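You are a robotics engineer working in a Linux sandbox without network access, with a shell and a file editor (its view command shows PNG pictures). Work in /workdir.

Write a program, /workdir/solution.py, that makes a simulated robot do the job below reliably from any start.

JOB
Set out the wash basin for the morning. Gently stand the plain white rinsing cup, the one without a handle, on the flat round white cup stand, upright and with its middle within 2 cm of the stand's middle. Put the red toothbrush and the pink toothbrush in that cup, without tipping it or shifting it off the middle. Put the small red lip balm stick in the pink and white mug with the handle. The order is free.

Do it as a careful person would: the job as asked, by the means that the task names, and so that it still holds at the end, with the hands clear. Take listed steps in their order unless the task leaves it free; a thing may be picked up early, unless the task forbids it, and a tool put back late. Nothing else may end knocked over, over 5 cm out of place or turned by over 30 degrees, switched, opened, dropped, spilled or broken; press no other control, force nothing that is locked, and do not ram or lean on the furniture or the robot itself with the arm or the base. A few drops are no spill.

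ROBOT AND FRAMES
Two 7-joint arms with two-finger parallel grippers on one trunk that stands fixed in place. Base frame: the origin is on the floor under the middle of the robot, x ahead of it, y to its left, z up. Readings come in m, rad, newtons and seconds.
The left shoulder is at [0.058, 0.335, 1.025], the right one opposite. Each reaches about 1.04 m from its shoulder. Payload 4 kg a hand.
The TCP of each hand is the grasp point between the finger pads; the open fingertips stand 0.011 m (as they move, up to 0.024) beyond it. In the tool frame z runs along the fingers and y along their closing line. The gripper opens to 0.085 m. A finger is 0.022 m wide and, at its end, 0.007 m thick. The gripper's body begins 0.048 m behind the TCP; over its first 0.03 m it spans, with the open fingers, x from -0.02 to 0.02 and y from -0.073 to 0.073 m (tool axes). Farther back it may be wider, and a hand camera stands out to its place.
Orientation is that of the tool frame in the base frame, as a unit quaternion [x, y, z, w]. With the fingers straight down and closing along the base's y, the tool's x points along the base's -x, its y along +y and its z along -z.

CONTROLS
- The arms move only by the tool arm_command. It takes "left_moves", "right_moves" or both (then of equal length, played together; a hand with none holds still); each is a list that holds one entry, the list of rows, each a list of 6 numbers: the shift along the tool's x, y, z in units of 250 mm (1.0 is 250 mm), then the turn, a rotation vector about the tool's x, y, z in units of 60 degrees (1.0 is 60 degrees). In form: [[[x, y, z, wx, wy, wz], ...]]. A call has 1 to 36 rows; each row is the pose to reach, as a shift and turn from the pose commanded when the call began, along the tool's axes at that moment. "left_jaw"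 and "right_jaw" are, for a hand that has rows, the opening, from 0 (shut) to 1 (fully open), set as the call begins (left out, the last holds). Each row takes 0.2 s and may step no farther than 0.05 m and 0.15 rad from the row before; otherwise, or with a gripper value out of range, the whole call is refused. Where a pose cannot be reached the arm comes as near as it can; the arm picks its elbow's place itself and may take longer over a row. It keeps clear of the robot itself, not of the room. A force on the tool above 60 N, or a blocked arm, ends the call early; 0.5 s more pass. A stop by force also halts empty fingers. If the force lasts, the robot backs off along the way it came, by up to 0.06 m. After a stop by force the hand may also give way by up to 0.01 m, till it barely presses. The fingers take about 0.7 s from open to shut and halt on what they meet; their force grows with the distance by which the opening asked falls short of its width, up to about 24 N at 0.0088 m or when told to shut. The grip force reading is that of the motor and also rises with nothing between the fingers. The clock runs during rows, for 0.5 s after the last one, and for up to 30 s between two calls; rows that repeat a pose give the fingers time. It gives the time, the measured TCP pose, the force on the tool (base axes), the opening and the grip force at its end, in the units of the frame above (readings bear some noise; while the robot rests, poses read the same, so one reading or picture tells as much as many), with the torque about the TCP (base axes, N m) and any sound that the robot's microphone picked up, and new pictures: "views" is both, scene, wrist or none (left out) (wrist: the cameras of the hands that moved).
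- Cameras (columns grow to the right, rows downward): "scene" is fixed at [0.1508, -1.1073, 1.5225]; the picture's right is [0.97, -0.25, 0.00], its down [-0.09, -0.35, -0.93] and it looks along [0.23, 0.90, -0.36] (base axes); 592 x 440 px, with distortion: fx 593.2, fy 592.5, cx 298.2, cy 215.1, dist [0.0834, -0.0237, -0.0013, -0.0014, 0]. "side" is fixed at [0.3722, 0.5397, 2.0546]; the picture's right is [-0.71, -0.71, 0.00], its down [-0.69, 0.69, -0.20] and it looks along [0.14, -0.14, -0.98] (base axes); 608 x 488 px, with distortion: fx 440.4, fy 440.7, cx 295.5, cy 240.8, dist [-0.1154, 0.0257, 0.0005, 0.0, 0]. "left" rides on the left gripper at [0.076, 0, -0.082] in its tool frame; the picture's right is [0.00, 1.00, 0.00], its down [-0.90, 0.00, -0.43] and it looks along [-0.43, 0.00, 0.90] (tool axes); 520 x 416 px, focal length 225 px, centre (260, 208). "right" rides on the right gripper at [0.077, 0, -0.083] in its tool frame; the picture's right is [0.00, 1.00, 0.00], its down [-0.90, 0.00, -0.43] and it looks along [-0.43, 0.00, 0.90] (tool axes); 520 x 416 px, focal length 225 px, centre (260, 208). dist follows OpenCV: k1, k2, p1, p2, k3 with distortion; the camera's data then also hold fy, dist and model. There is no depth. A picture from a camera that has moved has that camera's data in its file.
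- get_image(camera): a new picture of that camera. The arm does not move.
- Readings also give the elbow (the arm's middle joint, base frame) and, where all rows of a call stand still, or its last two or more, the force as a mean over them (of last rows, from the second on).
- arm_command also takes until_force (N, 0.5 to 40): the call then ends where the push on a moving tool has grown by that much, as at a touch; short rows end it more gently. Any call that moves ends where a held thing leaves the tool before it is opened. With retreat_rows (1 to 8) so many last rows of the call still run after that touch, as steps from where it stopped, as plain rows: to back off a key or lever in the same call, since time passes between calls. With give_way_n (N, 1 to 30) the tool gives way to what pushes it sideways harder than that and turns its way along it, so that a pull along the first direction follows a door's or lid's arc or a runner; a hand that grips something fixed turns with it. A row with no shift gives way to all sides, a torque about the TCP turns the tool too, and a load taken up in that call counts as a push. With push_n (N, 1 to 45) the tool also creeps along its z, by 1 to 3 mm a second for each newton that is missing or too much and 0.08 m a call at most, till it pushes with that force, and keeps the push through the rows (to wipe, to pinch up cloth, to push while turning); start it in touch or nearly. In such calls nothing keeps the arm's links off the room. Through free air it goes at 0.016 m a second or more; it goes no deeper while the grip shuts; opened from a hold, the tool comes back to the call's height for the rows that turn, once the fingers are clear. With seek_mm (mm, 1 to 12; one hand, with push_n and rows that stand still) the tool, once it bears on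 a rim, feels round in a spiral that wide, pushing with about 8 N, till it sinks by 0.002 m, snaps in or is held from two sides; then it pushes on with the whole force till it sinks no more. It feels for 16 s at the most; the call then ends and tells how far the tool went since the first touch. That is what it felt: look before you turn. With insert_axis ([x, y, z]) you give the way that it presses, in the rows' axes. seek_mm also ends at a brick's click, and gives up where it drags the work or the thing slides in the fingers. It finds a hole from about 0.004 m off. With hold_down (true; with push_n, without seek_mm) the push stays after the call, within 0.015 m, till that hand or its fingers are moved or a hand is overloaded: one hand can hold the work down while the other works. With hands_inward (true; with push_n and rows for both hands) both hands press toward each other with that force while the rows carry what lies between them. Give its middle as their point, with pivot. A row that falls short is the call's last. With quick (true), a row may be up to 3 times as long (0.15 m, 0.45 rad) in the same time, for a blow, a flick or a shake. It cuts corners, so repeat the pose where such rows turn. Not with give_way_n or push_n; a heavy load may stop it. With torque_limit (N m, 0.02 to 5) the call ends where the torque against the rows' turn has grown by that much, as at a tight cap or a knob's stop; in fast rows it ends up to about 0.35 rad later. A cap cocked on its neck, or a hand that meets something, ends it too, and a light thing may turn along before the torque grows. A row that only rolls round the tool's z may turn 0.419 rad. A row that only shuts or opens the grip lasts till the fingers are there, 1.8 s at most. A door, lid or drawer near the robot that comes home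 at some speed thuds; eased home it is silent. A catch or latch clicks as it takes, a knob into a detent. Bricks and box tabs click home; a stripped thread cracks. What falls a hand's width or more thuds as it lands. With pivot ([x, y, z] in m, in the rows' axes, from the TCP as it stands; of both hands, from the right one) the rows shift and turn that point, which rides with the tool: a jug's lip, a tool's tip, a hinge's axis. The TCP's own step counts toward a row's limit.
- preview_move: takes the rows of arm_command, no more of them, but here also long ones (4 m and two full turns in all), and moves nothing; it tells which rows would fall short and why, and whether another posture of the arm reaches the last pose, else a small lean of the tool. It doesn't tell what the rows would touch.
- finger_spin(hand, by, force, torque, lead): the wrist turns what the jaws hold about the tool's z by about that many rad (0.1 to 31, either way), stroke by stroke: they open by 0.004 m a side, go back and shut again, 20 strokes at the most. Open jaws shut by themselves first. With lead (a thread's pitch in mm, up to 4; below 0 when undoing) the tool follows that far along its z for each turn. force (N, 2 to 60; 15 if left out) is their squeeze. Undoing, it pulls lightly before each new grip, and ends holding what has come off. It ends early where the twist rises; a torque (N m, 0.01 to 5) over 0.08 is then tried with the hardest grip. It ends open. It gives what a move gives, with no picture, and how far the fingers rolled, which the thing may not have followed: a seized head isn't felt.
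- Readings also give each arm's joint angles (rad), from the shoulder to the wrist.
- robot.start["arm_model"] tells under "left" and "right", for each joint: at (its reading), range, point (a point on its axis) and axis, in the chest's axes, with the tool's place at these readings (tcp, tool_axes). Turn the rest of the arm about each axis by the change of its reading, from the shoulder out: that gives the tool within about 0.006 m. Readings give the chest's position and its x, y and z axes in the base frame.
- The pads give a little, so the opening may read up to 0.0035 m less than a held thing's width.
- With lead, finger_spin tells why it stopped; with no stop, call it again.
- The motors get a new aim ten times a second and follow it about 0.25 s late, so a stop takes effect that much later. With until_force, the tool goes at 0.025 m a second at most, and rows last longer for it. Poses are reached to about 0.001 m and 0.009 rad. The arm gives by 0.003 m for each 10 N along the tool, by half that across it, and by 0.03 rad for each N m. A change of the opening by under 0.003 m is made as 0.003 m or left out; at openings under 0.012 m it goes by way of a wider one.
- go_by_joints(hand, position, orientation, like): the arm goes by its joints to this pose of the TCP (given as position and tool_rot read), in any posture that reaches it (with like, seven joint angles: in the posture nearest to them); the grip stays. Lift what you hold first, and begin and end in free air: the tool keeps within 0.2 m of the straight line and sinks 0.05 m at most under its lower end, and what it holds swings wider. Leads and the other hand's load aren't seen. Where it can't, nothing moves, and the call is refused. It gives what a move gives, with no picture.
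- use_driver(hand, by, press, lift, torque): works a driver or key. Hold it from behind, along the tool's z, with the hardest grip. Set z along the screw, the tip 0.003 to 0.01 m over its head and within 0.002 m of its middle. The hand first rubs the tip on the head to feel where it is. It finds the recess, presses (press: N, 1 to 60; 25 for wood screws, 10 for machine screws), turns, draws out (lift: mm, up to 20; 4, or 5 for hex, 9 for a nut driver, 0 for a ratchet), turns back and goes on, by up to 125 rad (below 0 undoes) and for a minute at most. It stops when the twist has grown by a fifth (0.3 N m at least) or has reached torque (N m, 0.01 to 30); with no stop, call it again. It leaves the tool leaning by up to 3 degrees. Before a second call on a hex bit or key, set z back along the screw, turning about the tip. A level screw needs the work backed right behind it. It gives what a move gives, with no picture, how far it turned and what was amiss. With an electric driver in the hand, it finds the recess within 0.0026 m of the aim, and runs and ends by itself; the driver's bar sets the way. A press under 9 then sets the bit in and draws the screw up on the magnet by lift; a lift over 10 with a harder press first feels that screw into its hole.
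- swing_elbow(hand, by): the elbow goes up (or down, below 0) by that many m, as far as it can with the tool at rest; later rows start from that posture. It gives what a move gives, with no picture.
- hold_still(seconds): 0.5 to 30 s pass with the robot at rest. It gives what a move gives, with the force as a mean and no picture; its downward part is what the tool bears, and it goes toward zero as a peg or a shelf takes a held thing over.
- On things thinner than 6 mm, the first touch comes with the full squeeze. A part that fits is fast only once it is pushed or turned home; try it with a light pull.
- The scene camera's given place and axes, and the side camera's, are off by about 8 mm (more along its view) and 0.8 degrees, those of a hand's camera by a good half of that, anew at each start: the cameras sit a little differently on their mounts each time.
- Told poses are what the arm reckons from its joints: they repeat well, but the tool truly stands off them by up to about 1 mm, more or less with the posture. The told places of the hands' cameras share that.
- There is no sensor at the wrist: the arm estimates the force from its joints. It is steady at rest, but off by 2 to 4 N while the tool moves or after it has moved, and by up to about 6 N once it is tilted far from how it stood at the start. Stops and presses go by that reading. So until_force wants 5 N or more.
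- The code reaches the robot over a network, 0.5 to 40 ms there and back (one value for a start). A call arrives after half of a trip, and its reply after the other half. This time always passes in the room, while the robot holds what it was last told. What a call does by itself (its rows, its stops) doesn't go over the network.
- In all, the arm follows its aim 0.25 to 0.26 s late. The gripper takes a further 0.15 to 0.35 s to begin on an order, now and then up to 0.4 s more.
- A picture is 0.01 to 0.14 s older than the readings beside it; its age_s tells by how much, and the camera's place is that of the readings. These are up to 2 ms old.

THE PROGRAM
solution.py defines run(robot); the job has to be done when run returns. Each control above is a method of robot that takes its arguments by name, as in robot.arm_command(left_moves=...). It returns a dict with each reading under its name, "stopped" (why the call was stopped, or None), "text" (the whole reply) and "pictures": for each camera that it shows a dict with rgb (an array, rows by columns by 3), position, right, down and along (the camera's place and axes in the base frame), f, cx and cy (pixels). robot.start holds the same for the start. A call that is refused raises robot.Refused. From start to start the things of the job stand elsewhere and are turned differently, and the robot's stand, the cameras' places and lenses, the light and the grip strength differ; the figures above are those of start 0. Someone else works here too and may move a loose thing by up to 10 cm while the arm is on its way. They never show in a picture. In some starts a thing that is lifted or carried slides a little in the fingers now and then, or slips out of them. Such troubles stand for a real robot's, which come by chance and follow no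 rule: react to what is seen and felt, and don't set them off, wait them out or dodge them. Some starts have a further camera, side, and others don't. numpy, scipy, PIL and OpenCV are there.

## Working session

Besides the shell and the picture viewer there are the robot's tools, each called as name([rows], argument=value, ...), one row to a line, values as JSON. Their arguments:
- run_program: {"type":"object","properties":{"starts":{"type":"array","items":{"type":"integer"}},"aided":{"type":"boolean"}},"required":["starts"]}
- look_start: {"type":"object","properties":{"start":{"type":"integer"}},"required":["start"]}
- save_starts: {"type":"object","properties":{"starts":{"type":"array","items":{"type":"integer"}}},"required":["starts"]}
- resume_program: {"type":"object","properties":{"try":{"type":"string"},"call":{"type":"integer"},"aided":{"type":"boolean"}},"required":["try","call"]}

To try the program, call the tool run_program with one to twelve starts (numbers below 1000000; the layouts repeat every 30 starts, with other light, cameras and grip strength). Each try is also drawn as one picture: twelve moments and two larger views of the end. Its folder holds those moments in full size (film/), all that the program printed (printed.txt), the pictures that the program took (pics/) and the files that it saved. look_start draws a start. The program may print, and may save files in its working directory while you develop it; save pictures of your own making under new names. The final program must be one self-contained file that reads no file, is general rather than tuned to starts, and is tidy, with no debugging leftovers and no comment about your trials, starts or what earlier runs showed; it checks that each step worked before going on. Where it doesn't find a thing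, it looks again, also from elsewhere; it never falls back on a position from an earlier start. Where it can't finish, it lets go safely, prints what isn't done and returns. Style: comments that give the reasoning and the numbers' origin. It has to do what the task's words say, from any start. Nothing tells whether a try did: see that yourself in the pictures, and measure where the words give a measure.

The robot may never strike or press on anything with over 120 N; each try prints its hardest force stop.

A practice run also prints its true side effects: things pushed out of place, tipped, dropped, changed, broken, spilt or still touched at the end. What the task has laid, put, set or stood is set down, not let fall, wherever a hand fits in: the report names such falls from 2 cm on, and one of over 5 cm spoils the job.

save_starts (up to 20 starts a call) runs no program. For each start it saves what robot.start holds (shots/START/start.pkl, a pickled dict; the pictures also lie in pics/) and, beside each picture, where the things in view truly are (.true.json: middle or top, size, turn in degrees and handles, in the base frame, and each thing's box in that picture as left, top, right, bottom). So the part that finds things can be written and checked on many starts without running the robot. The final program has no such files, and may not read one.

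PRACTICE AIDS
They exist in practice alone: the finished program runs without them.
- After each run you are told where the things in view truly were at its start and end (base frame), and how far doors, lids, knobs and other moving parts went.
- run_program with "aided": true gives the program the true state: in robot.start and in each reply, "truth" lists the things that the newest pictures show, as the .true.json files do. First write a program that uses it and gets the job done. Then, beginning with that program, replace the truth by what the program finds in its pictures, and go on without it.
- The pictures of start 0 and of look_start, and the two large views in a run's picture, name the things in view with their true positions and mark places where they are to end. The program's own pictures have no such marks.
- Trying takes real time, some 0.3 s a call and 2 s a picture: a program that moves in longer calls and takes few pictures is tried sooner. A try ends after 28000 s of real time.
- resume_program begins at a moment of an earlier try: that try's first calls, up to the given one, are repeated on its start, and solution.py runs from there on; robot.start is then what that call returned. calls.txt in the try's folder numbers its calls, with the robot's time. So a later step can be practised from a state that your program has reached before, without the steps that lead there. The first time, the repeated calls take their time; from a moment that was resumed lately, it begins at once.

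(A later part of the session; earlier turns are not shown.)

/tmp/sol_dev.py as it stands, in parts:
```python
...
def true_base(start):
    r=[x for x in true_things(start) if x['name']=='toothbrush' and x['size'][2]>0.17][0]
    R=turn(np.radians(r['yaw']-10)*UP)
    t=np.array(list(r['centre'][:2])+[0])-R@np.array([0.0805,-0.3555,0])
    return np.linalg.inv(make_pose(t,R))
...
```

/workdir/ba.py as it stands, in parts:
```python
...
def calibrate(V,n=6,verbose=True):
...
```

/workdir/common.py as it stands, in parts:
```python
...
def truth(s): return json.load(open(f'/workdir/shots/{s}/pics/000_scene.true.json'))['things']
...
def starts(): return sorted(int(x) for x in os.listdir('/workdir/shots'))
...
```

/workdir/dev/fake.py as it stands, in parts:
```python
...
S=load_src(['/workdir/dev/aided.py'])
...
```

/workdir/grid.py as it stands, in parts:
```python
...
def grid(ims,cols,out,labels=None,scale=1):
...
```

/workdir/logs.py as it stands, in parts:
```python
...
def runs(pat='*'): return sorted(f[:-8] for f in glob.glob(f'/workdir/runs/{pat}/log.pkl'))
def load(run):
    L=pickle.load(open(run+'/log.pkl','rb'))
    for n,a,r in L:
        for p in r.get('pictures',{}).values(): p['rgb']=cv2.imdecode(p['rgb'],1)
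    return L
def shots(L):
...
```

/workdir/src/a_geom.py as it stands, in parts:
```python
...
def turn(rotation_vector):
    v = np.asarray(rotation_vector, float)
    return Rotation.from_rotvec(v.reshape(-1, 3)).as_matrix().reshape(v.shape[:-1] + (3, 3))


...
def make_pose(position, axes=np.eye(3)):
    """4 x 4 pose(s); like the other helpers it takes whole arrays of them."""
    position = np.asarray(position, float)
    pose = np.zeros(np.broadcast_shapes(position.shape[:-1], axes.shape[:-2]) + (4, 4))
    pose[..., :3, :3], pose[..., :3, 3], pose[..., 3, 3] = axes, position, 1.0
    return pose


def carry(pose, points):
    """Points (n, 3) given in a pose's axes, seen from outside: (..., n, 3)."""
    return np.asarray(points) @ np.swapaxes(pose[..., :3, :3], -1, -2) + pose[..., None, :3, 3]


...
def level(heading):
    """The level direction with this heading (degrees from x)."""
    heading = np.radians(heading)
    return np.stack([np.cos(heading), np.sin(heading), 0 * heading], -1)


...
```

```bash
cd /workdir && cat dev/aided.py dev/rec.py dev/fake.py build.sh logs.py grid.py common.py; ls shots; ls shots/0 shots/0/pics; ls runs/008_start32 | head -20
```

```text
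def true_things(reply):
    th=reply['truth']; return th['things'] if isinstance(th,dict) else th
def true_base(start):
    r=[x for x in true_things(start) if x['name']=='toothbrush' and x['size'][2]>0.17][0]
    R=turn(np.radians(r['yaw']-10)*UP)
    t=np.array(list(r['centre'][:2])+[0])-R@np.array([0.0805,-0.3555,0])
    return np.linalg.inv(make_pose(t,R))
class Eyes:
    def __init__(s,body,hands): s.body=body; s.raw={}; s.busy=None
    def find_basin(s): s.body.base=true_base(s.body.robot.start); s.take(s.body.robot.start)
    def take(s,reply):
        names={'rinsing cup':CUP,'cup stand':STAND,'lip balm stick':BALM,'gargling mug':MUG}
        for x in true_things(reply):
            k=names.get(x['name'])
            if x['name']=='toothbrush':
                c=carry(s.body.base,[x['centre']])[0]
                if max(x['size'])>0.17 and np.linalg.norm(c[:2]-(0.171,-0.43))>0.006: k=RED
                elif max(x['size'])<0.17 and np.linalg.norm(c[:2]-(0.143,-0.315))>0.006 and np.linalg.norm(c[:2]-(0.171,-0.43))>0.006: k=PINK
            if k:
                if k in s.raw and np.linalg.norm(np.subtract(x['centre'],s.raw[k]['centre']))>0.004 and k is not s.busy: print('  ** MOVED',k.name,s.raw[k]['centre'],'->',x,'clock',s.body.readings['clock'])
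                s.raw[k]=x
    def look(s,hand):
        r=s.body.robot.get_image(camera=hand.name); s.take(r); return r
    def find(s,kind,views,near=None):
        x=s.raw[kind]; c=np.array(x['centre']); ax=unit(np.array(x.get('up',x.get('axis',UP)),float))
        if kind is STAND: c=c-0.0095*level(x['yaw']+180)
        if kind is MUG: c=c-0.0125*level(x['yaw'])
        if x['tilt']>2:
            print('    tilted',x)
            if kind in (RED,PINK):
                d=unit((c-s.raw[CUP]['centre'])*(1,1,0)); a=np.radians(x['tilt']); ax=d*np.sin(a)+UP*np.cos(a)
        return Thing(kind,c-ax*kind.length/2,ax).moved(s.body.base)
    def report(s,hand,load):
        s.busy=load.kind; t=s.find(load.kind,None); e=load.moved(hand.pose)
        print('    in hand: middle off',(t.middle-e.middle).round(4),'tilt',s.raw[load.kind]['tilt'],round(e.tilt),'w',hand.opening,'clock',s.body.readings['clock'])


import pickle, time, traceback, sys
class Recorder:
    def __init__(s,robot): s.r=robot; s.start=robot.start; s.Refused=robot.Refused; s.log=[('start',{},robot.start)]
    def __getattr__(s,name):
        def call(**a):
            r=getattr(s.r,name)(**a); s.log.append((name,a,r))
            if r.get('stopped') and 'changed by as much' not in r['stopped']: print('   !! call',len(s.log)-1,r['stopped'])
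            for k in r:
                if 'sound' in k or 'heard' in k: print('   !! call',len(s.log)-1,k,r[k])
            return r
        return call
_run=run
def run(robot):
    rec=Recorder(robot); t=time.time(); c=time.process_time()
    so=sys.stdout; sys.stdout=open('debug.txt','w',buffering=1)
    try: _run(rec)
    except Exception: traceback.print_exc(file=sys.stdout); print('CRASH')
    finally:
        sys.stdout=so; print(''.join(l[:150].rstrip()+'\n' for l in open('debug.txt') if not l.startswith(' ') or '!!' in l or '**' in l)[-900:],end='')
        out=[]
        for n,a,r in rec.log:
            r=dict(r); r['pictures']={k:{**p,'rgb':cv2.imencode('.png',p['rgb'])[1]} for k,p in r.get('pictures',{}).items()}; out.append((n,a,r))
        pickle.dump(out,open('log.pkl','wb')); print('real s',round(time.time()-t),'cpu s',round(time.process_time()-c))
"""kinematic stand-in for the robot"""
import sys,pickle,json,io,contextlib,time,numpy as np
sys.path.insert(0,'/workdir')
import common
def load_src(extra=()):
    import glob,types
    m=types.ModuleType('sol'); sys.modules['sol']=m
    src=''.join(open(f).read() for f in sorted(glob.glob('/workdir/src/[a-z]_*.py'))+list(extra))
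    open('/tmp/sol_dev.py','w').write(src)
    exec(compile(src,'/tmp/sol_dev.py','exec'),m.__dict__); return m
S=load_src(['/workdir/dev/aided.py'])
class Refused(Exception): pass
class Fake:
    Refused=Refused
    def __init__(s,n):
        s.start=common.load(n); s.start['truth']=common.truth(n)
        s.base=S.true_base(s.start); s.ch={h:S.Chain(s.start,h) for h in('left','right')}
        s.q={h:np.array(s.start[h+'_joint angles']) for h in s.ch}; s.w={h:0.085 for h in s.ch}; s.held={}; s.clock=0
        b=S.Body(s); b.base=s.base; e=S.Eyes(b,None); e.take(s.start)
        s.things={k:e.find(k,None) for k in (S.CUP,S.STAND,S.RED,S.PINK,S.BALM,S.MUG)}
        s.nj=s.njl=0; s.minbend=9; s.minroom=9; s.sw=[]; s.mingap=9
    def pose(s,h): return s.ch[h].forward(s.q[h])[0]
    def read(s,stopped=None):
        r={'stopped':stopped,'clock':round(s.clock,1),'pictures':{}}
        for h in s.ch:
            p,pts,_=s.ch[h].forward(s.q[h])
            r.update({h+'_position':p[:3,3],h+'_tool_rot':S.Rotation.from_matrix(p[:3,:3]).as_quat(),h+'_grip_width':s.w[h],h+'_joint angles':s.q[h].round(3),h+'_elbow':pts[3],h+'_force':[0,0,0],h+'_gripper_force':20*(h in s.held)})
        return r
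    def arm_command(s,until_force=None,**a):
        for h in s.ch:
            if h+'_moves' not in a: continue
            rows=np.array(a[h+'_moves'][0]); assert len(rows)<=36
            p0=s.pose(h)
            if h+'_jaw' in a:
                w=a[h+'_jaw']*0.085
                if h in s.held:
                    if w>s.w[h]: s.held.pop(h); s.w[h]=w
                else:
                    s.w[h]=w; P=s.base@p0
                    for k,t in s.things.items():
                        pts=t.at(np.linspace(0,k.length,40)); d=np.linalg.norm(pts-(P[:3,3]+0.006*P[:3,2]),axis=1).min()
                        if d<0.012 and w<2*k.top_radius-0.003: s.held[h]=t.moved(np.linalg.inv(P)); s.w[h]=2*k.top_radius-0.002
            prev=np.eye(4)
            for i,row in enumerate(rows):
                d=S.make_pose(row[:3]*0.25,S.turn(row[3:]*np.radians(60))); st=np.linalg.inv(prev)@d; prev=d
                assert np.linalg.norm(st[:3,3])<=0.05 and np.linalg.norm(S.turn_of(st[:3,:3]))<=0.15
                q=s.ch[h].solve(p0@d,s.q[h]); s.clock+=0.2
                if q is None: return s.read('falls short')
                s.q[h]=q; s.minbend=min(s.minbend,q[5]); s.minroom=min(s.minroom,s.ch[h].room(q))
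                P=s.base@s.pose(h); hb=S.hand_balls(s.w[h])
                s.mingap=min(s.mingap,S.clearance(S.carry(P,hb[:,:3]),hb[:,3],S.ROOM))
                if h in s.held:
                    t=s.things[s.held[h].kind]=s.held[h].moved(P)
                    floor=s.things[S.STAND].top[2] if t.kind is S.CUP else s.things[S.MUG if t.kind is S.BALM else S.CUP].foot[2]+0.005
                    if until_force and t.foot[2]<floor+0.0005: return s.read('the force on the tool changed by as much as was asked')
        s.clock+=0.5
        return s.read()
    def go_by_joints(s,hand,position,orientation,like):
        q=s.ch[hand].solve(S.make_pose(position,S.Rotation.from_quat(orientation).as_matrix()),np.array(like))
        s.clock+=0.6+3*np.abs(q-s.q[hand]).max(); s.q[hand]=q; s.nj+=1
        if hand in s.held: s.things[s.held[hand].kind]=s.held[hand].moved(s.base@s.pose(hand)); s.njl+=1
        return s.read()
class FakeEyes:
    def __init__(s,body,hands): s.body=body; s.r=body.robot
    def find_basin(s): s.body.base=s.r.base
    def look(s,hand): return None
    def find(s,kind,views,near=None): return s.r.things[kind]
    def report(s,*a): pass
if __name__=='__main__':
    for n in map(int,sys.argv[2:]):
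        f=Fake(n); E=S.Eyes; S.Eyes=FakeEyes; out=io.StringIO(); t=time.time()
        try:
            with contextlib.redirect_stdout(out): S.run(f)
        except S.Setback as e: out.write('SETBACK top %s\n'%e)
        S.Eyes=E
        L=out.getvalue().splitlines()
        print(n,'clock %.0f bend %.2f room %.2f gap %.3f cpu %.0f joints %d laden %d'%(f.clock,f.minbend,f.minroom,f.mingap,time.time()-t,f.nj,f.njl),[l for l in L if 'SETBACK' in l])
        for l in L:
            if sys.argv[1]=='2' or sys.argv[1]=='1' and ('grasp' in l or 'place' in l): print(l)
#!/bin/bash
# build.sh [extra dev files]: solution.py = the src parts (+ extras)
cd /workdir; cat src/[a-z]_*.py "$@" > solution.py; python3 -m py_compile solution.py && wc -l solution.py
import sys,pickle,glob,numpy as np,cv2
sys.path.insert(0,'/workdir/dev')
def runs(pat='*'): return sorted(f[:-8] for f in glob.glob(f'/workdir/runs/{pat}/log.pkl'))
def load(run):
    L=pickle.load(open(run+'/log.pkl','rb'))
    for n,a,r in L:
        for p in r.get('pictures',{}).values(): p['rgb']=cv2.imdecode(p['rgb'],1)
    return L
def shots(L):
    "(call index, camera, picture, readings, truth)"
    out=[]; rd=L[0][2]
    for i,(n,a,r) in enumerate(L):
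        if 'left_position' in r: rd=r
        if n=='get_image':
            (c,p),=r['pictures'].items(); out.append((i,c,p,rd,r.get('truth')))
    return out
import sys,cv2,numpy as np,os
def grid(ims,cols,out,labels=None,scale=1):
    ims=[cv2.resize(i,None,fx=scale,fy=scale,interpolation=cv2.INTER_CUBIC if scale>1 else cv2.INTER_AREA) if scale!=1 else i.copy() for i in ims]
    h=max(i.shape[0] for i in ims); w=max(i.shape[1] for i in ims); o=[]
    for k,i in enumerate(ims):
        c=np.zeros((h,w,3),np.uint8); c[:i.shape[0],:i.shape[1]]=i if i.ndim==3 else i[...,None]
        if labels: cv2.putText(c,str(labels[k]),(4,14),0,0.45,(0,255,255),1)
        o.append(c)
    while len(o)%cols: o.append(o[0]*0)
    cv2.imwrite(out,np.vstack([np.hstack(o[i:i+cols]) for i in range(0,len(o),cols)]))
if __name__=='__main__':
    fs=sys.argv[3:]
    grid([cv2.imread(f) for f in fs],int(sys.argv[2]),sys.argv[1],[f.split('/')[-3][-12:]+'/'+os.path.basename(f) for f in fs])
import json,pickle,os,numpy as np,cv2
def load(s): return pickle.load(open(f'/workdir/shots/{s}/start.pkl','rb'))
def truth(s): return json.load(open(f'/workdir/shots/{s}/pics/000_scene.true.json'))['things']
def Rz(a): c,s=np.cos(a),np.sin(a); return np.array([[c,-s,0],[s,c,0],[0,0,1]])
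RED=np.array([0.7505,-0.5255,0])
def frame_from(things):
    "room -> base: p_base = R p + t"
    r=[x for x in things if x['name']=='toothbrush' and x['size'][2]>0.17][0]
    a=np.radians(r['yaw']-10); R=Rz(a)
    t=np.array(r['centre'][:2]+[0])-R@RED
    return R,t,a
def frame(s): return frame_from(truth(s))
def starts(): return sorted(int(x) for x in os.listdir('/workdir/shots'))
def project(p,P):
    P=np.asarray(P,float); d=P-np.asarray(p['position'])
    z=d@np.asarray(p['along']); x=d@np.asarray(p['right'])/z; y=d@np.asarray(p['down'])/z
    if 'dist' in p:
        k1,k2,p1,p2,k3=p['dist']; r2=x*x+y*y; g=1+k1*r2+k2*r2*r2+k3*r2**3
        x,y=x*g+2*p1*x*y+p2*(r2+2*x*x), y*g+p1*(r2+2*y*y)+2*p2*x*y
    return np.stack([p['f']*x+p['cx'],p.get('fy',p['f'])*y+p['cy']],-1),z
def ray(p,uv):
    uv=np.asarray(uv,float).reshape(-1,2)
    K=np.array([[p['f'],0,p['cx']],[0,p.get('fy',p['f']),p['cy']],[0,0,1]])
    n=cv2.undistortPoints(uv[:,None],K,np.array(p.get('dist',[0]*5),float))[:,0]
    d=n[:,:1]*np.asarray(p['right'])+n[:,1:]*np.asarray(p['down'])+np.asarray(p['along'])
    return d/np.linalg.norm(d,axis=1,keepdims=True)
def to_room(p,R,t):
    q=dict(p); q['position']=R.T@(np.asarray(p['position'])-t)
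    for k in('right','down','along'): q[k]=R.T@np.asarray(p[k])
    return q
0
1
10
11
12
13
14
15
16
17
18
19
2
20
21
22
23
24
25
26
27
28
29
3
30
31
4
5
6
60
7
8
9
shots/0:
pics
start.pkl

shots/0/pics:
000_left.json
000_left.png
000_left.true.json
000_right.json
000_right.png
000_right.true.json
000_scene.json
000_scene.png
000_scene.true.json
000_side.json
000_side.png
000_side.true.json
calls.txt
debug.txt
film
film.png
log.pkl
pics
printed.txt
solution.py
```

```bash
cd /workdir && cat > /tmp/a.py <<'E'
import sys; sys.path.insert(0,'/workdir')
import logs,grid,cv2
L=logs.load('runs/008_start36'); sh=logs.shots(L)
print(len(sh))
ims=[p['rgb'][...,::-1] for i,c,p,rd,t in sh]
grid.grid(ims[:12],3,'v/a.png',[s[0] for s in sh[:12]])
grid.grid([p['rgb'][...,::-1] for p in L[0][2]['pictures'].values()],2,'v/b.png',list(L[0][2]['pictures']))
E
python3 /tmp/a.py
```

```text
46
```

View /workdir/v/a.png

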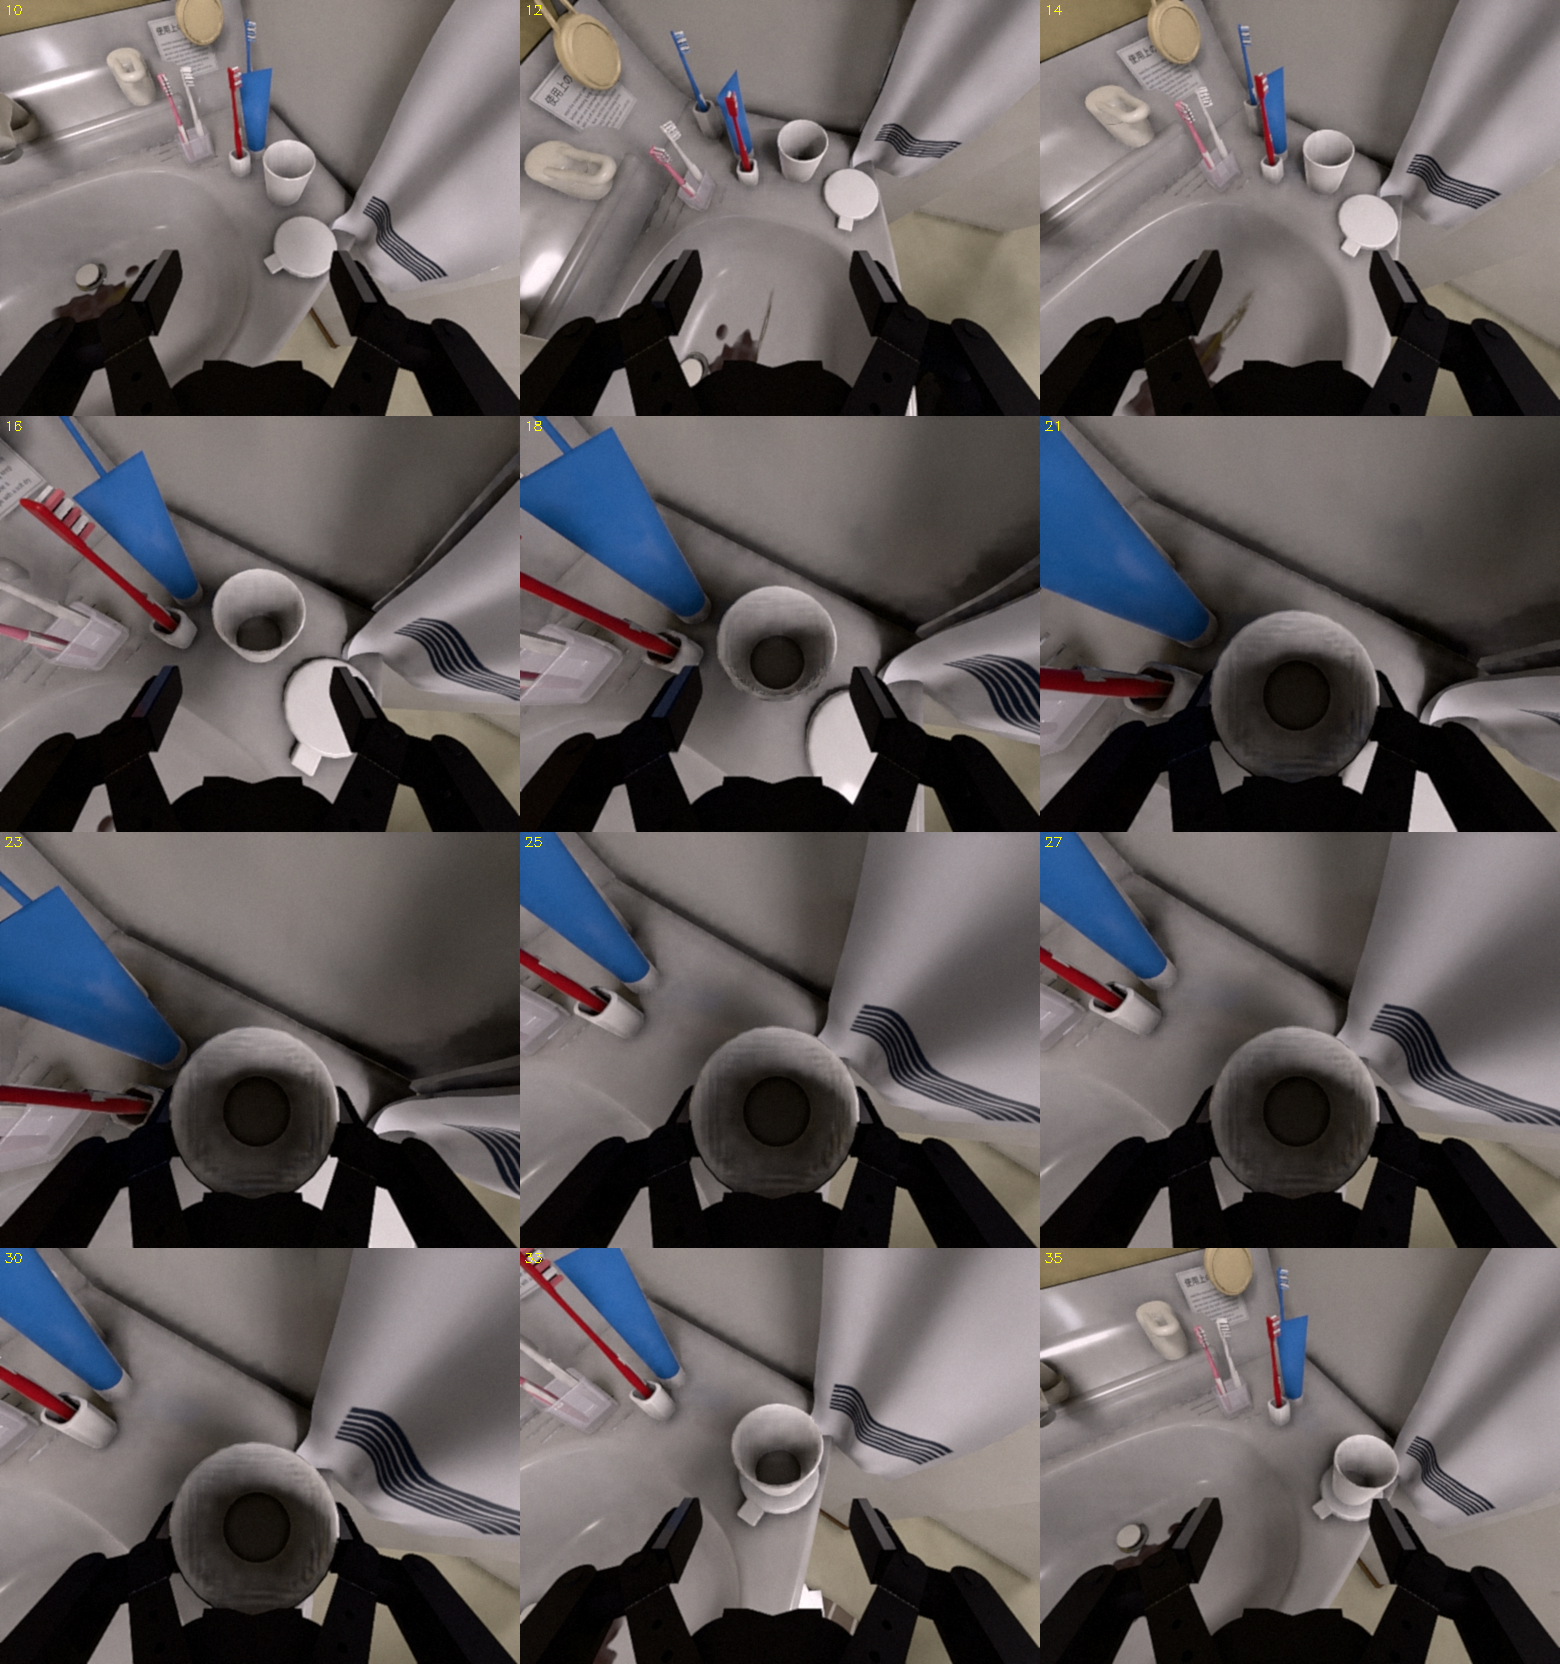

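View /workdir/v/b.png

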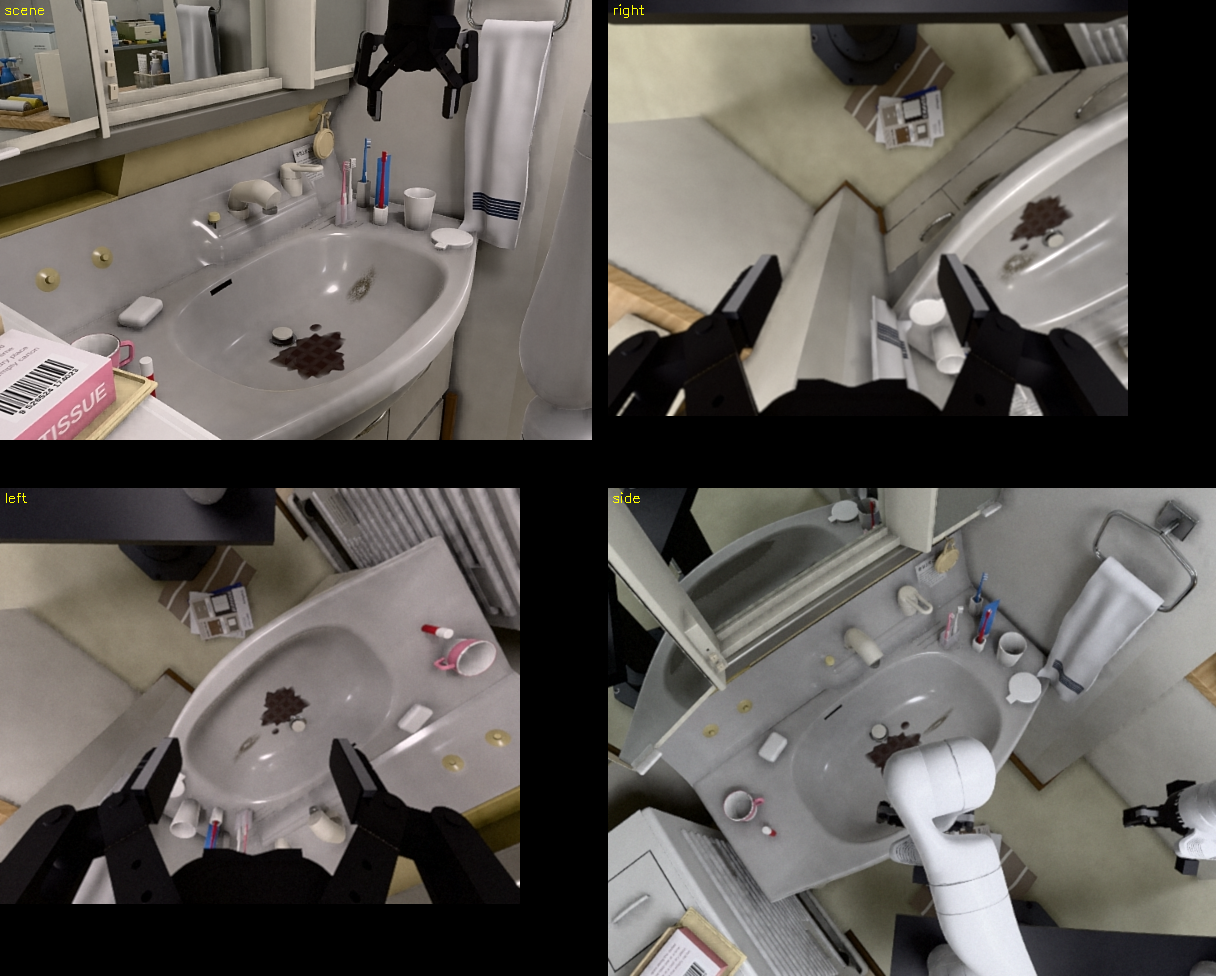

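```bash
cd /workdir && cat ba.py; cat > /tmp/a.py <<'E'
import sys; sys.path.insert(0,'/workdir'); sys.path.insert(0,'/workdir/dev')
import numpy as np, common
from fake import S
for s in common.starts()[:8]:
    st=common.load(s)
    for h in('left','right'):
        p=st['pictures'][h]; T=S.make_pose(st[h+'_position'],S.Rotation.from_quat(st[h+'_tool_rot']).as_matrix())
        C=S.make_pose(p['position'],np.array([p['right'],p['down'],p['along']]).T); M=np.linalg.inv(T)@C
        print(s,h,M[:3,3].round(4),M[:3,2].round(4),p['f'],p['cx'],p['cy'],p['rgb'].shape,st[h+'_grip_width'],[k for k in p if k not in('position','right','down','along','f','cx','cy','rgb')])
E
python3 /tmp/a.py
```

```text
from common import *
from scipy.spatial.transform import Rotation as Rot
from scipy.optimize import least_squares
import itertools,sys
np.set_printoptions(precision=4,suppress=True,linewidth=200)
def views(run,hand='left'):
    R,t,log=pickle.load(open(run+'/log.pkl','rb'))
    return [to_room(l['pictures'][hand],R,t) if hand in l['pictures'] else None for l in log],log
def adj(p,m):
    "m: shift (camera axes) and rotation vector (camera axes)"
    C=np.stack([p['right'],p['down'],p['along']],1); C=Rot.from_matrix(C).as_matrix(); q=dict(p); q['position']=p['position']+C@m[:3]
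    C=C@Rot.from_rotvec(m[3:6]).as_matrix(); q['right'],q['down'],q['along']=C.T
    if len(m)>6: q['f']=p['f']*(1+m[6])
    return q
def rays(p,uv):
    d=(uv[:,:1]-p['cx'])/p['f']*p['right']+(uv[:,1:]-p['cy'])/p['f']*p['down']+p['along']; return d/np.linalg.norm(d,axis=1,keepdims=True)
def tri2(p,q,a,b):
    d,e=rays(p,a),rays(q,b); w=q['position']-p['position']; de=(d*e).sum(1); den=1-de**2+1e-12
    s=(d@w-de*(e@w))/den; u=(de*(d@w)-e@w)/den
    n=np.cross(d,e); n/=np.linalg.norm(n,axis=1,keepdims=True)+1e-12
    return p['position']+s[:,None]*d,(n@w)/np.sqrt(s*s+u*u+1e-9)*225,s,u
def calibrate(V,n=6,verbose=True):
    sift=cv2.SIFT_create(contrastThreshold=0.01); F=[]
    V=[v for v in V if v]
    for p in V:
        g=cv2.cvtColor(p['rgb'],cv2.COLOR_RGB2GRAY); mask=np.full(g.shape,255,'u1'); mask[240:]=cv2.erode(((g>35)*255).astype('u1'),np.ones((15,15)))[240:]
        k,d=sift.detectAndCompute(g,mask); F.append((np.array([x.pt for x in k])-0.25,d))
    M=[]
    for i,j in itertools.combinations(range(len(V)),2):
        if np.linalg.norm(V[i]['position']-V[j]['position'])<0.02: continue
        m=[a for a,b in cv2.BFMatcher().knnMatch(F[i][1],F[j][1],k=2) if a.distance<0.75*b.distance]
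        if not m: continue
        a=F[i][0][[x.queryIdx for x in m]]; b=F[j][0][[x.trainIdx for x in m]]
        P,e,s,u=tri2(V[i],V[j],a,b); ok=(abs(e)<5)&(s>0.12)&(u>0.12)&(s<1.5)
        if ok.any(): M.append((i,j,a[ok],b[ok]))
    def res(m):
        W=[adj(p,m) for p in V]; return np.concatenate([tri2(W[i],W[j],a,b)[1] for i,j,a,b in M])
    m=np.zeros(n)
    for sc in(2,.7,.3): r=least_squares(res,m,loss='cauchy',f_scale=sc,x_scale=0.005); m=r.x
    if verbose: print('matches',len(r.fun),'median before',np.median(abs(res(m*0))),'after',np.median(abs(r.fun)),'mount',m,'sd',0.3*np.sqrt(np.diag(np.linalg.inv(r.jac.T@r.jac))))
    return m
if __name__=='__main__':
    V,log=views(sys.argv[1]); calibrate(V); calibrate(V,7); calibrate(V[:9]); calibrate(V[9:])
0 left [ 0.0767 -0.0003 -0.0828] [-0.4298  0.0011  0.9029] 225.1 260.0 208.0 (416, 520, 3) 0.0853 ['age_s']
0 right [ 0.0775  0.0002 -0.083 ] [-4.301e-01 -7.000e-04  9.028e-01] 225.1 260.0 208.0 (416, 520, 3) 0.0853 ['age_s']
1 left [ 0.0773 -0.0003 -0.0836] [-4.291e-01  9.000e-04  9.033e-01] 225.1 260.0 208.0 (416, 520, 3) 0.0853 ['age_s']
1 right [ 0.0776  0.0003 -0.0829] [-0.4293  0.0014  0.9032] 225.1 260.0 208.0 (416, 520, 3) 0.0853 ['age_s']
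2 left [ 0.0774  0.0003 -0.0835] [-4.293e-01 -3.000e-04  9.031e-01] 225.1 260.0 208.0 (416, 520, 3) 0.0852 ['age_s']
2 right [ 0.0772  0.0008 -0.0826] [-4.287e-01  7.000e-04  9.035e-01] 225.1 260.0 208.0 (416, 520, 3) 0.0852 ['age_s']
3 left [ 0.0771 -0.0003 -0.0834] [-4.306e-01  5.000e-04  9.025e-01] 225.1 260.0 208.0 (416, 520, 3) 0.0851 ['age_s']
3 right [ 0.0777  0.0005 -0.0823] [-4.315e-01  2.000e-04  9.021e-01] 225.1 260.0 208.0 (416, 520, 3) 0.0851 ['age_s']
4 left [ 0.077  -0.0002 -0.0836] [-4.312e-01 -1.000e-04  9.022e-01] 225.1 260.0 208.0 (416, 520, 3) 0.0853 ['age_s']
4 right [ 0.0785  0.0006 -0.0795] [-0.4311  0.      0.9023] 225.1 260.0 208.0 (416, 520, 3) 0.0853 ['age_s']
5 left [ 0.0763  0.0002 -0.0839] [-0.4304 -0.0018  0.9027] 225.1 260.0 208.0 (416, 520, 3) 0.0851 ['age_s']
5 right [ 0.077  -0.0003 -0.0827] [-0.4309 -0.0019  0.9024] 225.1 260.0 208.0 (416, 520, 3) 0.0851 ['age_s']
6 left [ 0.0768 -0.     -0.0835] [-4.312e-01 -5.000e-04  9.024e-01] 225.1 260.0 208.0 (416, 520, 3) 0.0851 ['age_s']
6 right [ 0.0766  0.0005 -0.0828] [-4.325e-01 -2.000e-04  9.017e-01] 225.1 260.0 208.0 (416, 520, 3) 0.0851 ['age_s']
7 left [ 0.0771  0.0001 -0.0838] [-4.299e-01 -1.000e-04  9.029e-01] 225.1 260.0 208.0 (416, 520, 3) 0.0853 ['age_s']
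7 right [ 0.0774  0.0003 -0.0826] [-4.307e-01 -2.000e-04  9.026e-01] 225.1 260.0 208.0 (416, 520, 3) 0.0853 ['age_s']
```

```bash
cd /workdir && cat > dev/mounts.py <<'E'
"reference mounts of logged runs by SIFT bundle adjustment -> mounts.pkl"
import sys,os; sys.path.insert(0,'/workdir'); sys.path.insert(0,'/workdir/dev')
import numpy as np,pickle,logs,ba
M=pickle.load(open('/workdir/mounts.pkl','rb')) if os.path.exists('/workdir/mounts.pkl') else {}
for run in logs.runs(sys.argv[1]):
    L=logs.load(run); sh=logs.shots(L)
    for h in('left','right'):
        V=[p for i,c,p,rd,t in sh if c==h and rd[h+'_grip_width']>0.045]
        if len(V)<4 or (run,h) in M: continue
        V=[{k:np.array(v) for k,v in p.items()} for p in V]
        print(run[-12:],h,len(V),end=' '); M[run,h]=ba.calibrate(V)
pickle.dump(M,open('/workdir/mounts.pkl','wb'))
E
time python3 dev/mounts.py '00[578]*'
```

```text
s/005_start1 left 19 matches 2538 median before 0.5023076276317513 after 0.21776517992589917 mount [0.0011 0.0037 0.0014 0.0014 0.01   0.0011] sd [0.0003 0.0005 0.0012 0.0006 0.0005 0.0008]
/007_start10 left 7 matches 521 median before 0.40148211823966257 after 0.25050050694371667 mount [-0.0004 -0.0018  0.0079  0.0026 -0.0061  0.0091] sd [0.0011 0.0011 0.0026 0.0018 0.0027 0.0024]
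/007_start10 right 19 matches 2474 median before 0.3288175910725831 after 0.20806936837588025 mount [-0.0011  0.0034  0.0044 -0.002   0.0073 -0.0008] sd [0.0004 0.0006 0.0007 0.0004 0.0008 0.0009]
s/007_start3 left 27 matches 4585 median before 0.4142110425041068 after 0.19867070994577263 mount [ 0.0033 -0.0003 -0.0017 -0.0041  0.0059  0.0059] sd [0.0002 0.0003 0.0004 0.0003 0.0004 0.0004]
s/007_start4 left 26 matches 3114 median before 0.46588214256902294 after 0.2874102716612769 mount [ 0.0085 -0.0042 -0.0059 -0.0105 -0.0038  0.0043] sd [0.0002 0.0004 0.0005 0.0004 0.0004 0.0004]
/008_start32 left 26 matches 1757 median before 0.7242777005829286 after 0.3143002581388845 mount [-0.0093  0.0005  0.0051  0.0027  0.0011 -0.0005] sd [0.0003 0.0004 0.0006 0.0005 0.0007 0.0006]
/008_start36 left 26 matches 3578 median before 0.4899014309878794 after 0.29918137186090854 mount [ 0.0029 -0.0023 -0.0094 -0.0049  0.0049 -0.0054] sd [0.0002 0.0002 0.0003 0.0004 0.0004 0.0004]
/008_start37 left 26 matches 2257 median before 0.4616476375721453 after 0.2181272446735795 mount [-0.0006  0.0058 -0.0009 -0.0008 -0.0047  0.0012] sd [0.0003 0.0002 0.0003 0.0005 0.0005 0.0005]
/008_start38 left 26 matches 2952 median before 0.40663556828247066 after 0.2490903627399195 mount [-0.0015 -0.0013 -0.0027 -0.0032  0.0054  0.013 ] sd [0.0003 0.0003 0.0004 0.0004 0.0004 0.0004]
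/008_start39 left 26 matches 3737 median before 0.39842172918312074 after 0.21560209990076729 mount [-0.0031  0.0011  0.003   0.0005 -0.004  -0.0024] sd [0.0002 0.0002 0.0003 0.0004 0.0004 0.0003]
/008_start41 left 7 matches 489 median before 0.31502419378888297 after 0.28726072044505174 mount [ 0.0013  0.0019 -0.0002  0.0058 -0.0016 -0.0065] sd [0.0008 0.001  0.0022 0.0016 0.0017 0.0047]
/008_start41 right 19 matches 1709 median before 0.287805409619497 after 0.20226113221543468 mount [-0.0015 -0.0017 -0.0068 -0.0018  0.0043  0.0098] sd [0.0004 0.0007 0.0006 0.0006 0.0009 0.001 ]
/008_start44 left 26 matches 1934 median before 0.580916181939729 after 0.36894843026543583 mount [-0.0037  0.0031  0.0012  0.0044  0.0129  0.0045] sd [0.0003 0.0003 0.0005 0.0005 0.0007 0.0005]
/008_start50 left 7 matches 457 median before 0.4743682174240322 after 0.3426383713401054 mount [-0.0006 -0.0032 -0.0109  0.0011 -0.0014 -0.0002] sd [0.0011 0.0011 0.0015 0.002  0.0026 0.0021]
/008_start50 right 19 matches 2196 median before 0.4633423000888849 after 0.19654292001779017 mount [ 0.0029 -0.0054  0.0005 -0.0006  0.0034  0.0093] sd [0.0004 0.0006 0.0007 0.0003 0.0009 0.0009]
real	0m53.473s
user	1m25.245s
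sys	0m2.795s
```

```bash
cd /workdir && cat > /tmp/a.py <<'E'
import sys; sys.path.insert(0,'/workdir')
import logs,grid,cv2,numpy as np
out=[]
for run in ('runs/008_start36','runs/008_start32'):
    L=logs.load(run); sh=logs.shots(L)
    ims=[p['rgb'][...,::-1] for i,c,p,rd,t in sh if c=='left' and rd['left_grip_width']>0.084]
    print(len(ims),[rd['left_grip_width'] for i,c,p,rd,t in sh if rd['left_grip_width']>0.084])
    m=np.max(ims,0)[225:]; out.append((255*(m/255.)**0.5).astype('u1'))
grid.grid(out,1,'v/a.png',scale=3)
E
python3 /tmp/a.py
```

```text
17 [0.0853, 0.0853, 0.0853, 0.0853, 0.0853, 0.0853, 0.0853, 0.0853, 0.0853, 0.0853, 0.0848, 0.0848, 0.0848, 0.0848, 0.0848, 0.0853, 0.0853]
17 [0.0853, 0.0853, 0.0853, 0.0853, 0.0853, 0.0853, 0.0853, 0.0853, 0.0848, 0.0848, 0.0853, 0.0853, 0.0853, 0.0853, 0.0853, 0.0848, 0.0848]
```

View /workdir/v/a.png

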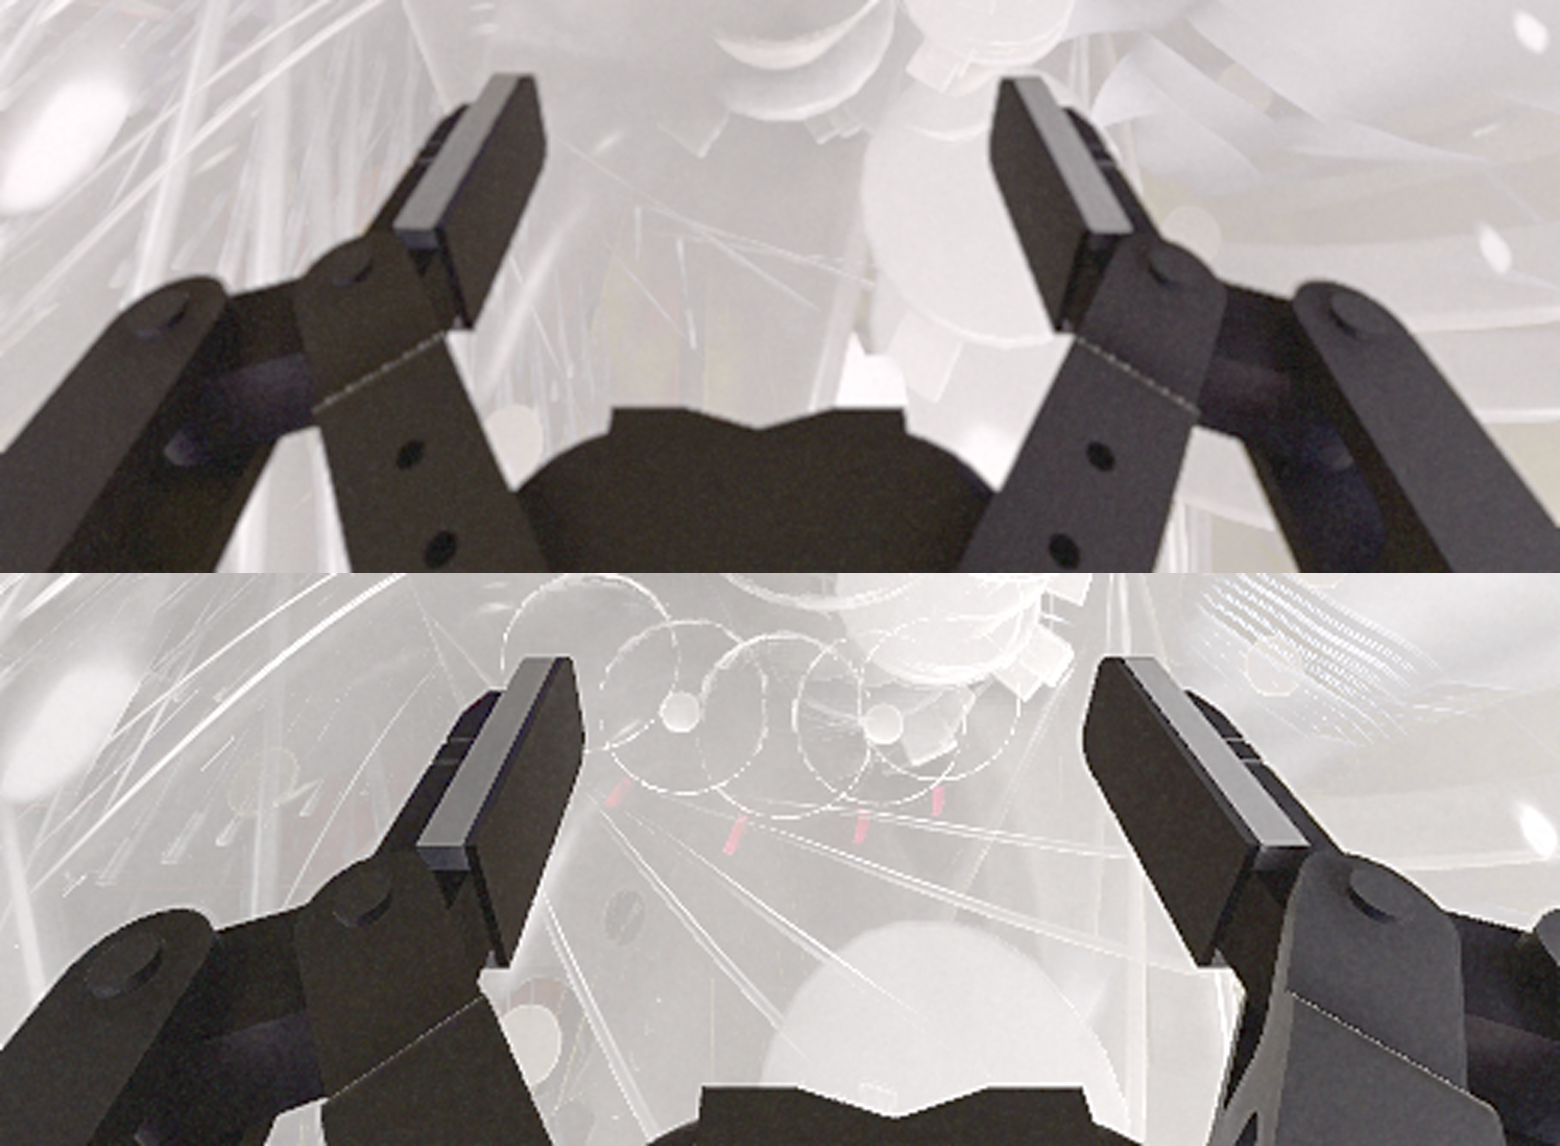

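```bash
cd /workdir && cat > dev/data.py <<'E'
"logged pictures with true camera poses and true things, all in the basin frame"
import sys,os,pickle; sys.path.insert(0,'/workdir'); sys.path.insert(0,'/workdir/dev')
import numpy as np,cv2,logs
from fake import S
np.set_printoptions(precision=4,suppress=True,linewidth=200)
MOUNTS=pickle.load(open('/workdir/mounts.pkl','rb'))
def cam(p): return S.make_pose(p['position'],S.Rotation.from_matrix(np.array([p['right'],p['down'],p['along']]).T).as_matrix())
def tool(rd,h): return S.make_pose(rd[h+'_position'],S.Rotation.from_quat(rd[h+'_tool_rot']).as_matrix())
def corr(m): return S.make_pose(m[:3],S.turn(m[3:]))
def things(truth,base):
    "kind -> (centre, raw) in basin frame"
    out={}
    if truth is None: return out
    names={'rinsing cup':S.CUP,'cup stand':S.STAND,'lip balm stick':S.BALM,'gargling mug':S.MUG}
    for x in (truth['things'] if isinstance(truth,dict) else truth):
        k=names.get(x['name']); c=np.array(x.get('centre',[0,0,0]),float)
        if x['name']=='toothbrush':
            q=S.carry(base,[c])[0]
            if np.linalg.norm(q[:2]-(0.171,-0.43))<0.008 or np.linalg.norm(q[:2]-(0.143,-0.315))<0.012: continue
            k=S.RED if max(x['size'])>0.17 else S.PINK
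        if k is S.STAND: c=c-0.0095*S.level(x['yaw']+180)
        if k is S.MUG: c=c-0.0125*S.level(x['yaw'])
        if k: out[k]=(S.carry(base,[c])[0],x)
    return out
class Run:
    def __init__(s,run):
        s.name=run.split('/')[-1]; s.L=logs.load(run); s.start=s.L[0][2]; s.base=S.true_base(s.start); s.path=run
        s.shots=[]
        for i,c,p,rd,t in logs.shots(s.L):
            m=MOUNTS.get((run,c))
            if m is None: continue
            s.shots.append(dict(i=i,hand=c,p=p,rd=rd,cam=s.base@cam(p)@corr(m),tool=s.base@tool(rd,c),w=rd[c+'_grip_width'],things=things(t,s.base)))
def pix(sh,P):
    q=S.carry(np.linalg.inv(sh['cam']),np.atleast_2d(P)); return q[:,:2]/q[:,2:]*225.1+(259.5,207.5)
def crop(sh,P,r,size=None):
    u,v=pix(sh,P)[0]; im=cv2.getRectSubPix(sh['p']['rgb'][...,::-1].copy(),(2*r,2*r),(float(u),float(v)))
    return cv2.resize(im,(size,size),interpolation=cv2.INTER_CUBIC) if size else im
FULL=[r for r in logs.runs('00[78]*') if not r.endswith('start2')]
E
cat > /tmp/a.py <<'E'
import sys; sys.path.insert(0,'/workdir/dev')
from data import *
import grid
ims=[];lab=[]
for run in FULL[:8]:
    R=Run(run); sv=[s for s in R.shots if s['w']>0.084 and S.CUP in s['things'] and s['tool'][1,3]<0 and np.linalg.norm(s['cam'][:3,3]-s['things'][S.CUP][0])>0.24]
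    for s in [sv[k] for k in (0,1,2,3,4,-4,-2,-1)]:
        ims.append(crop(s,s['things'][S.CUP][0],65,195)); lab.append(R.name[-4:]+':%d'%s['i'])
grid.grid(ims,8,'v/a.png',lab)
E
python3 /tmp/a.py
```

```text
(no output)
```

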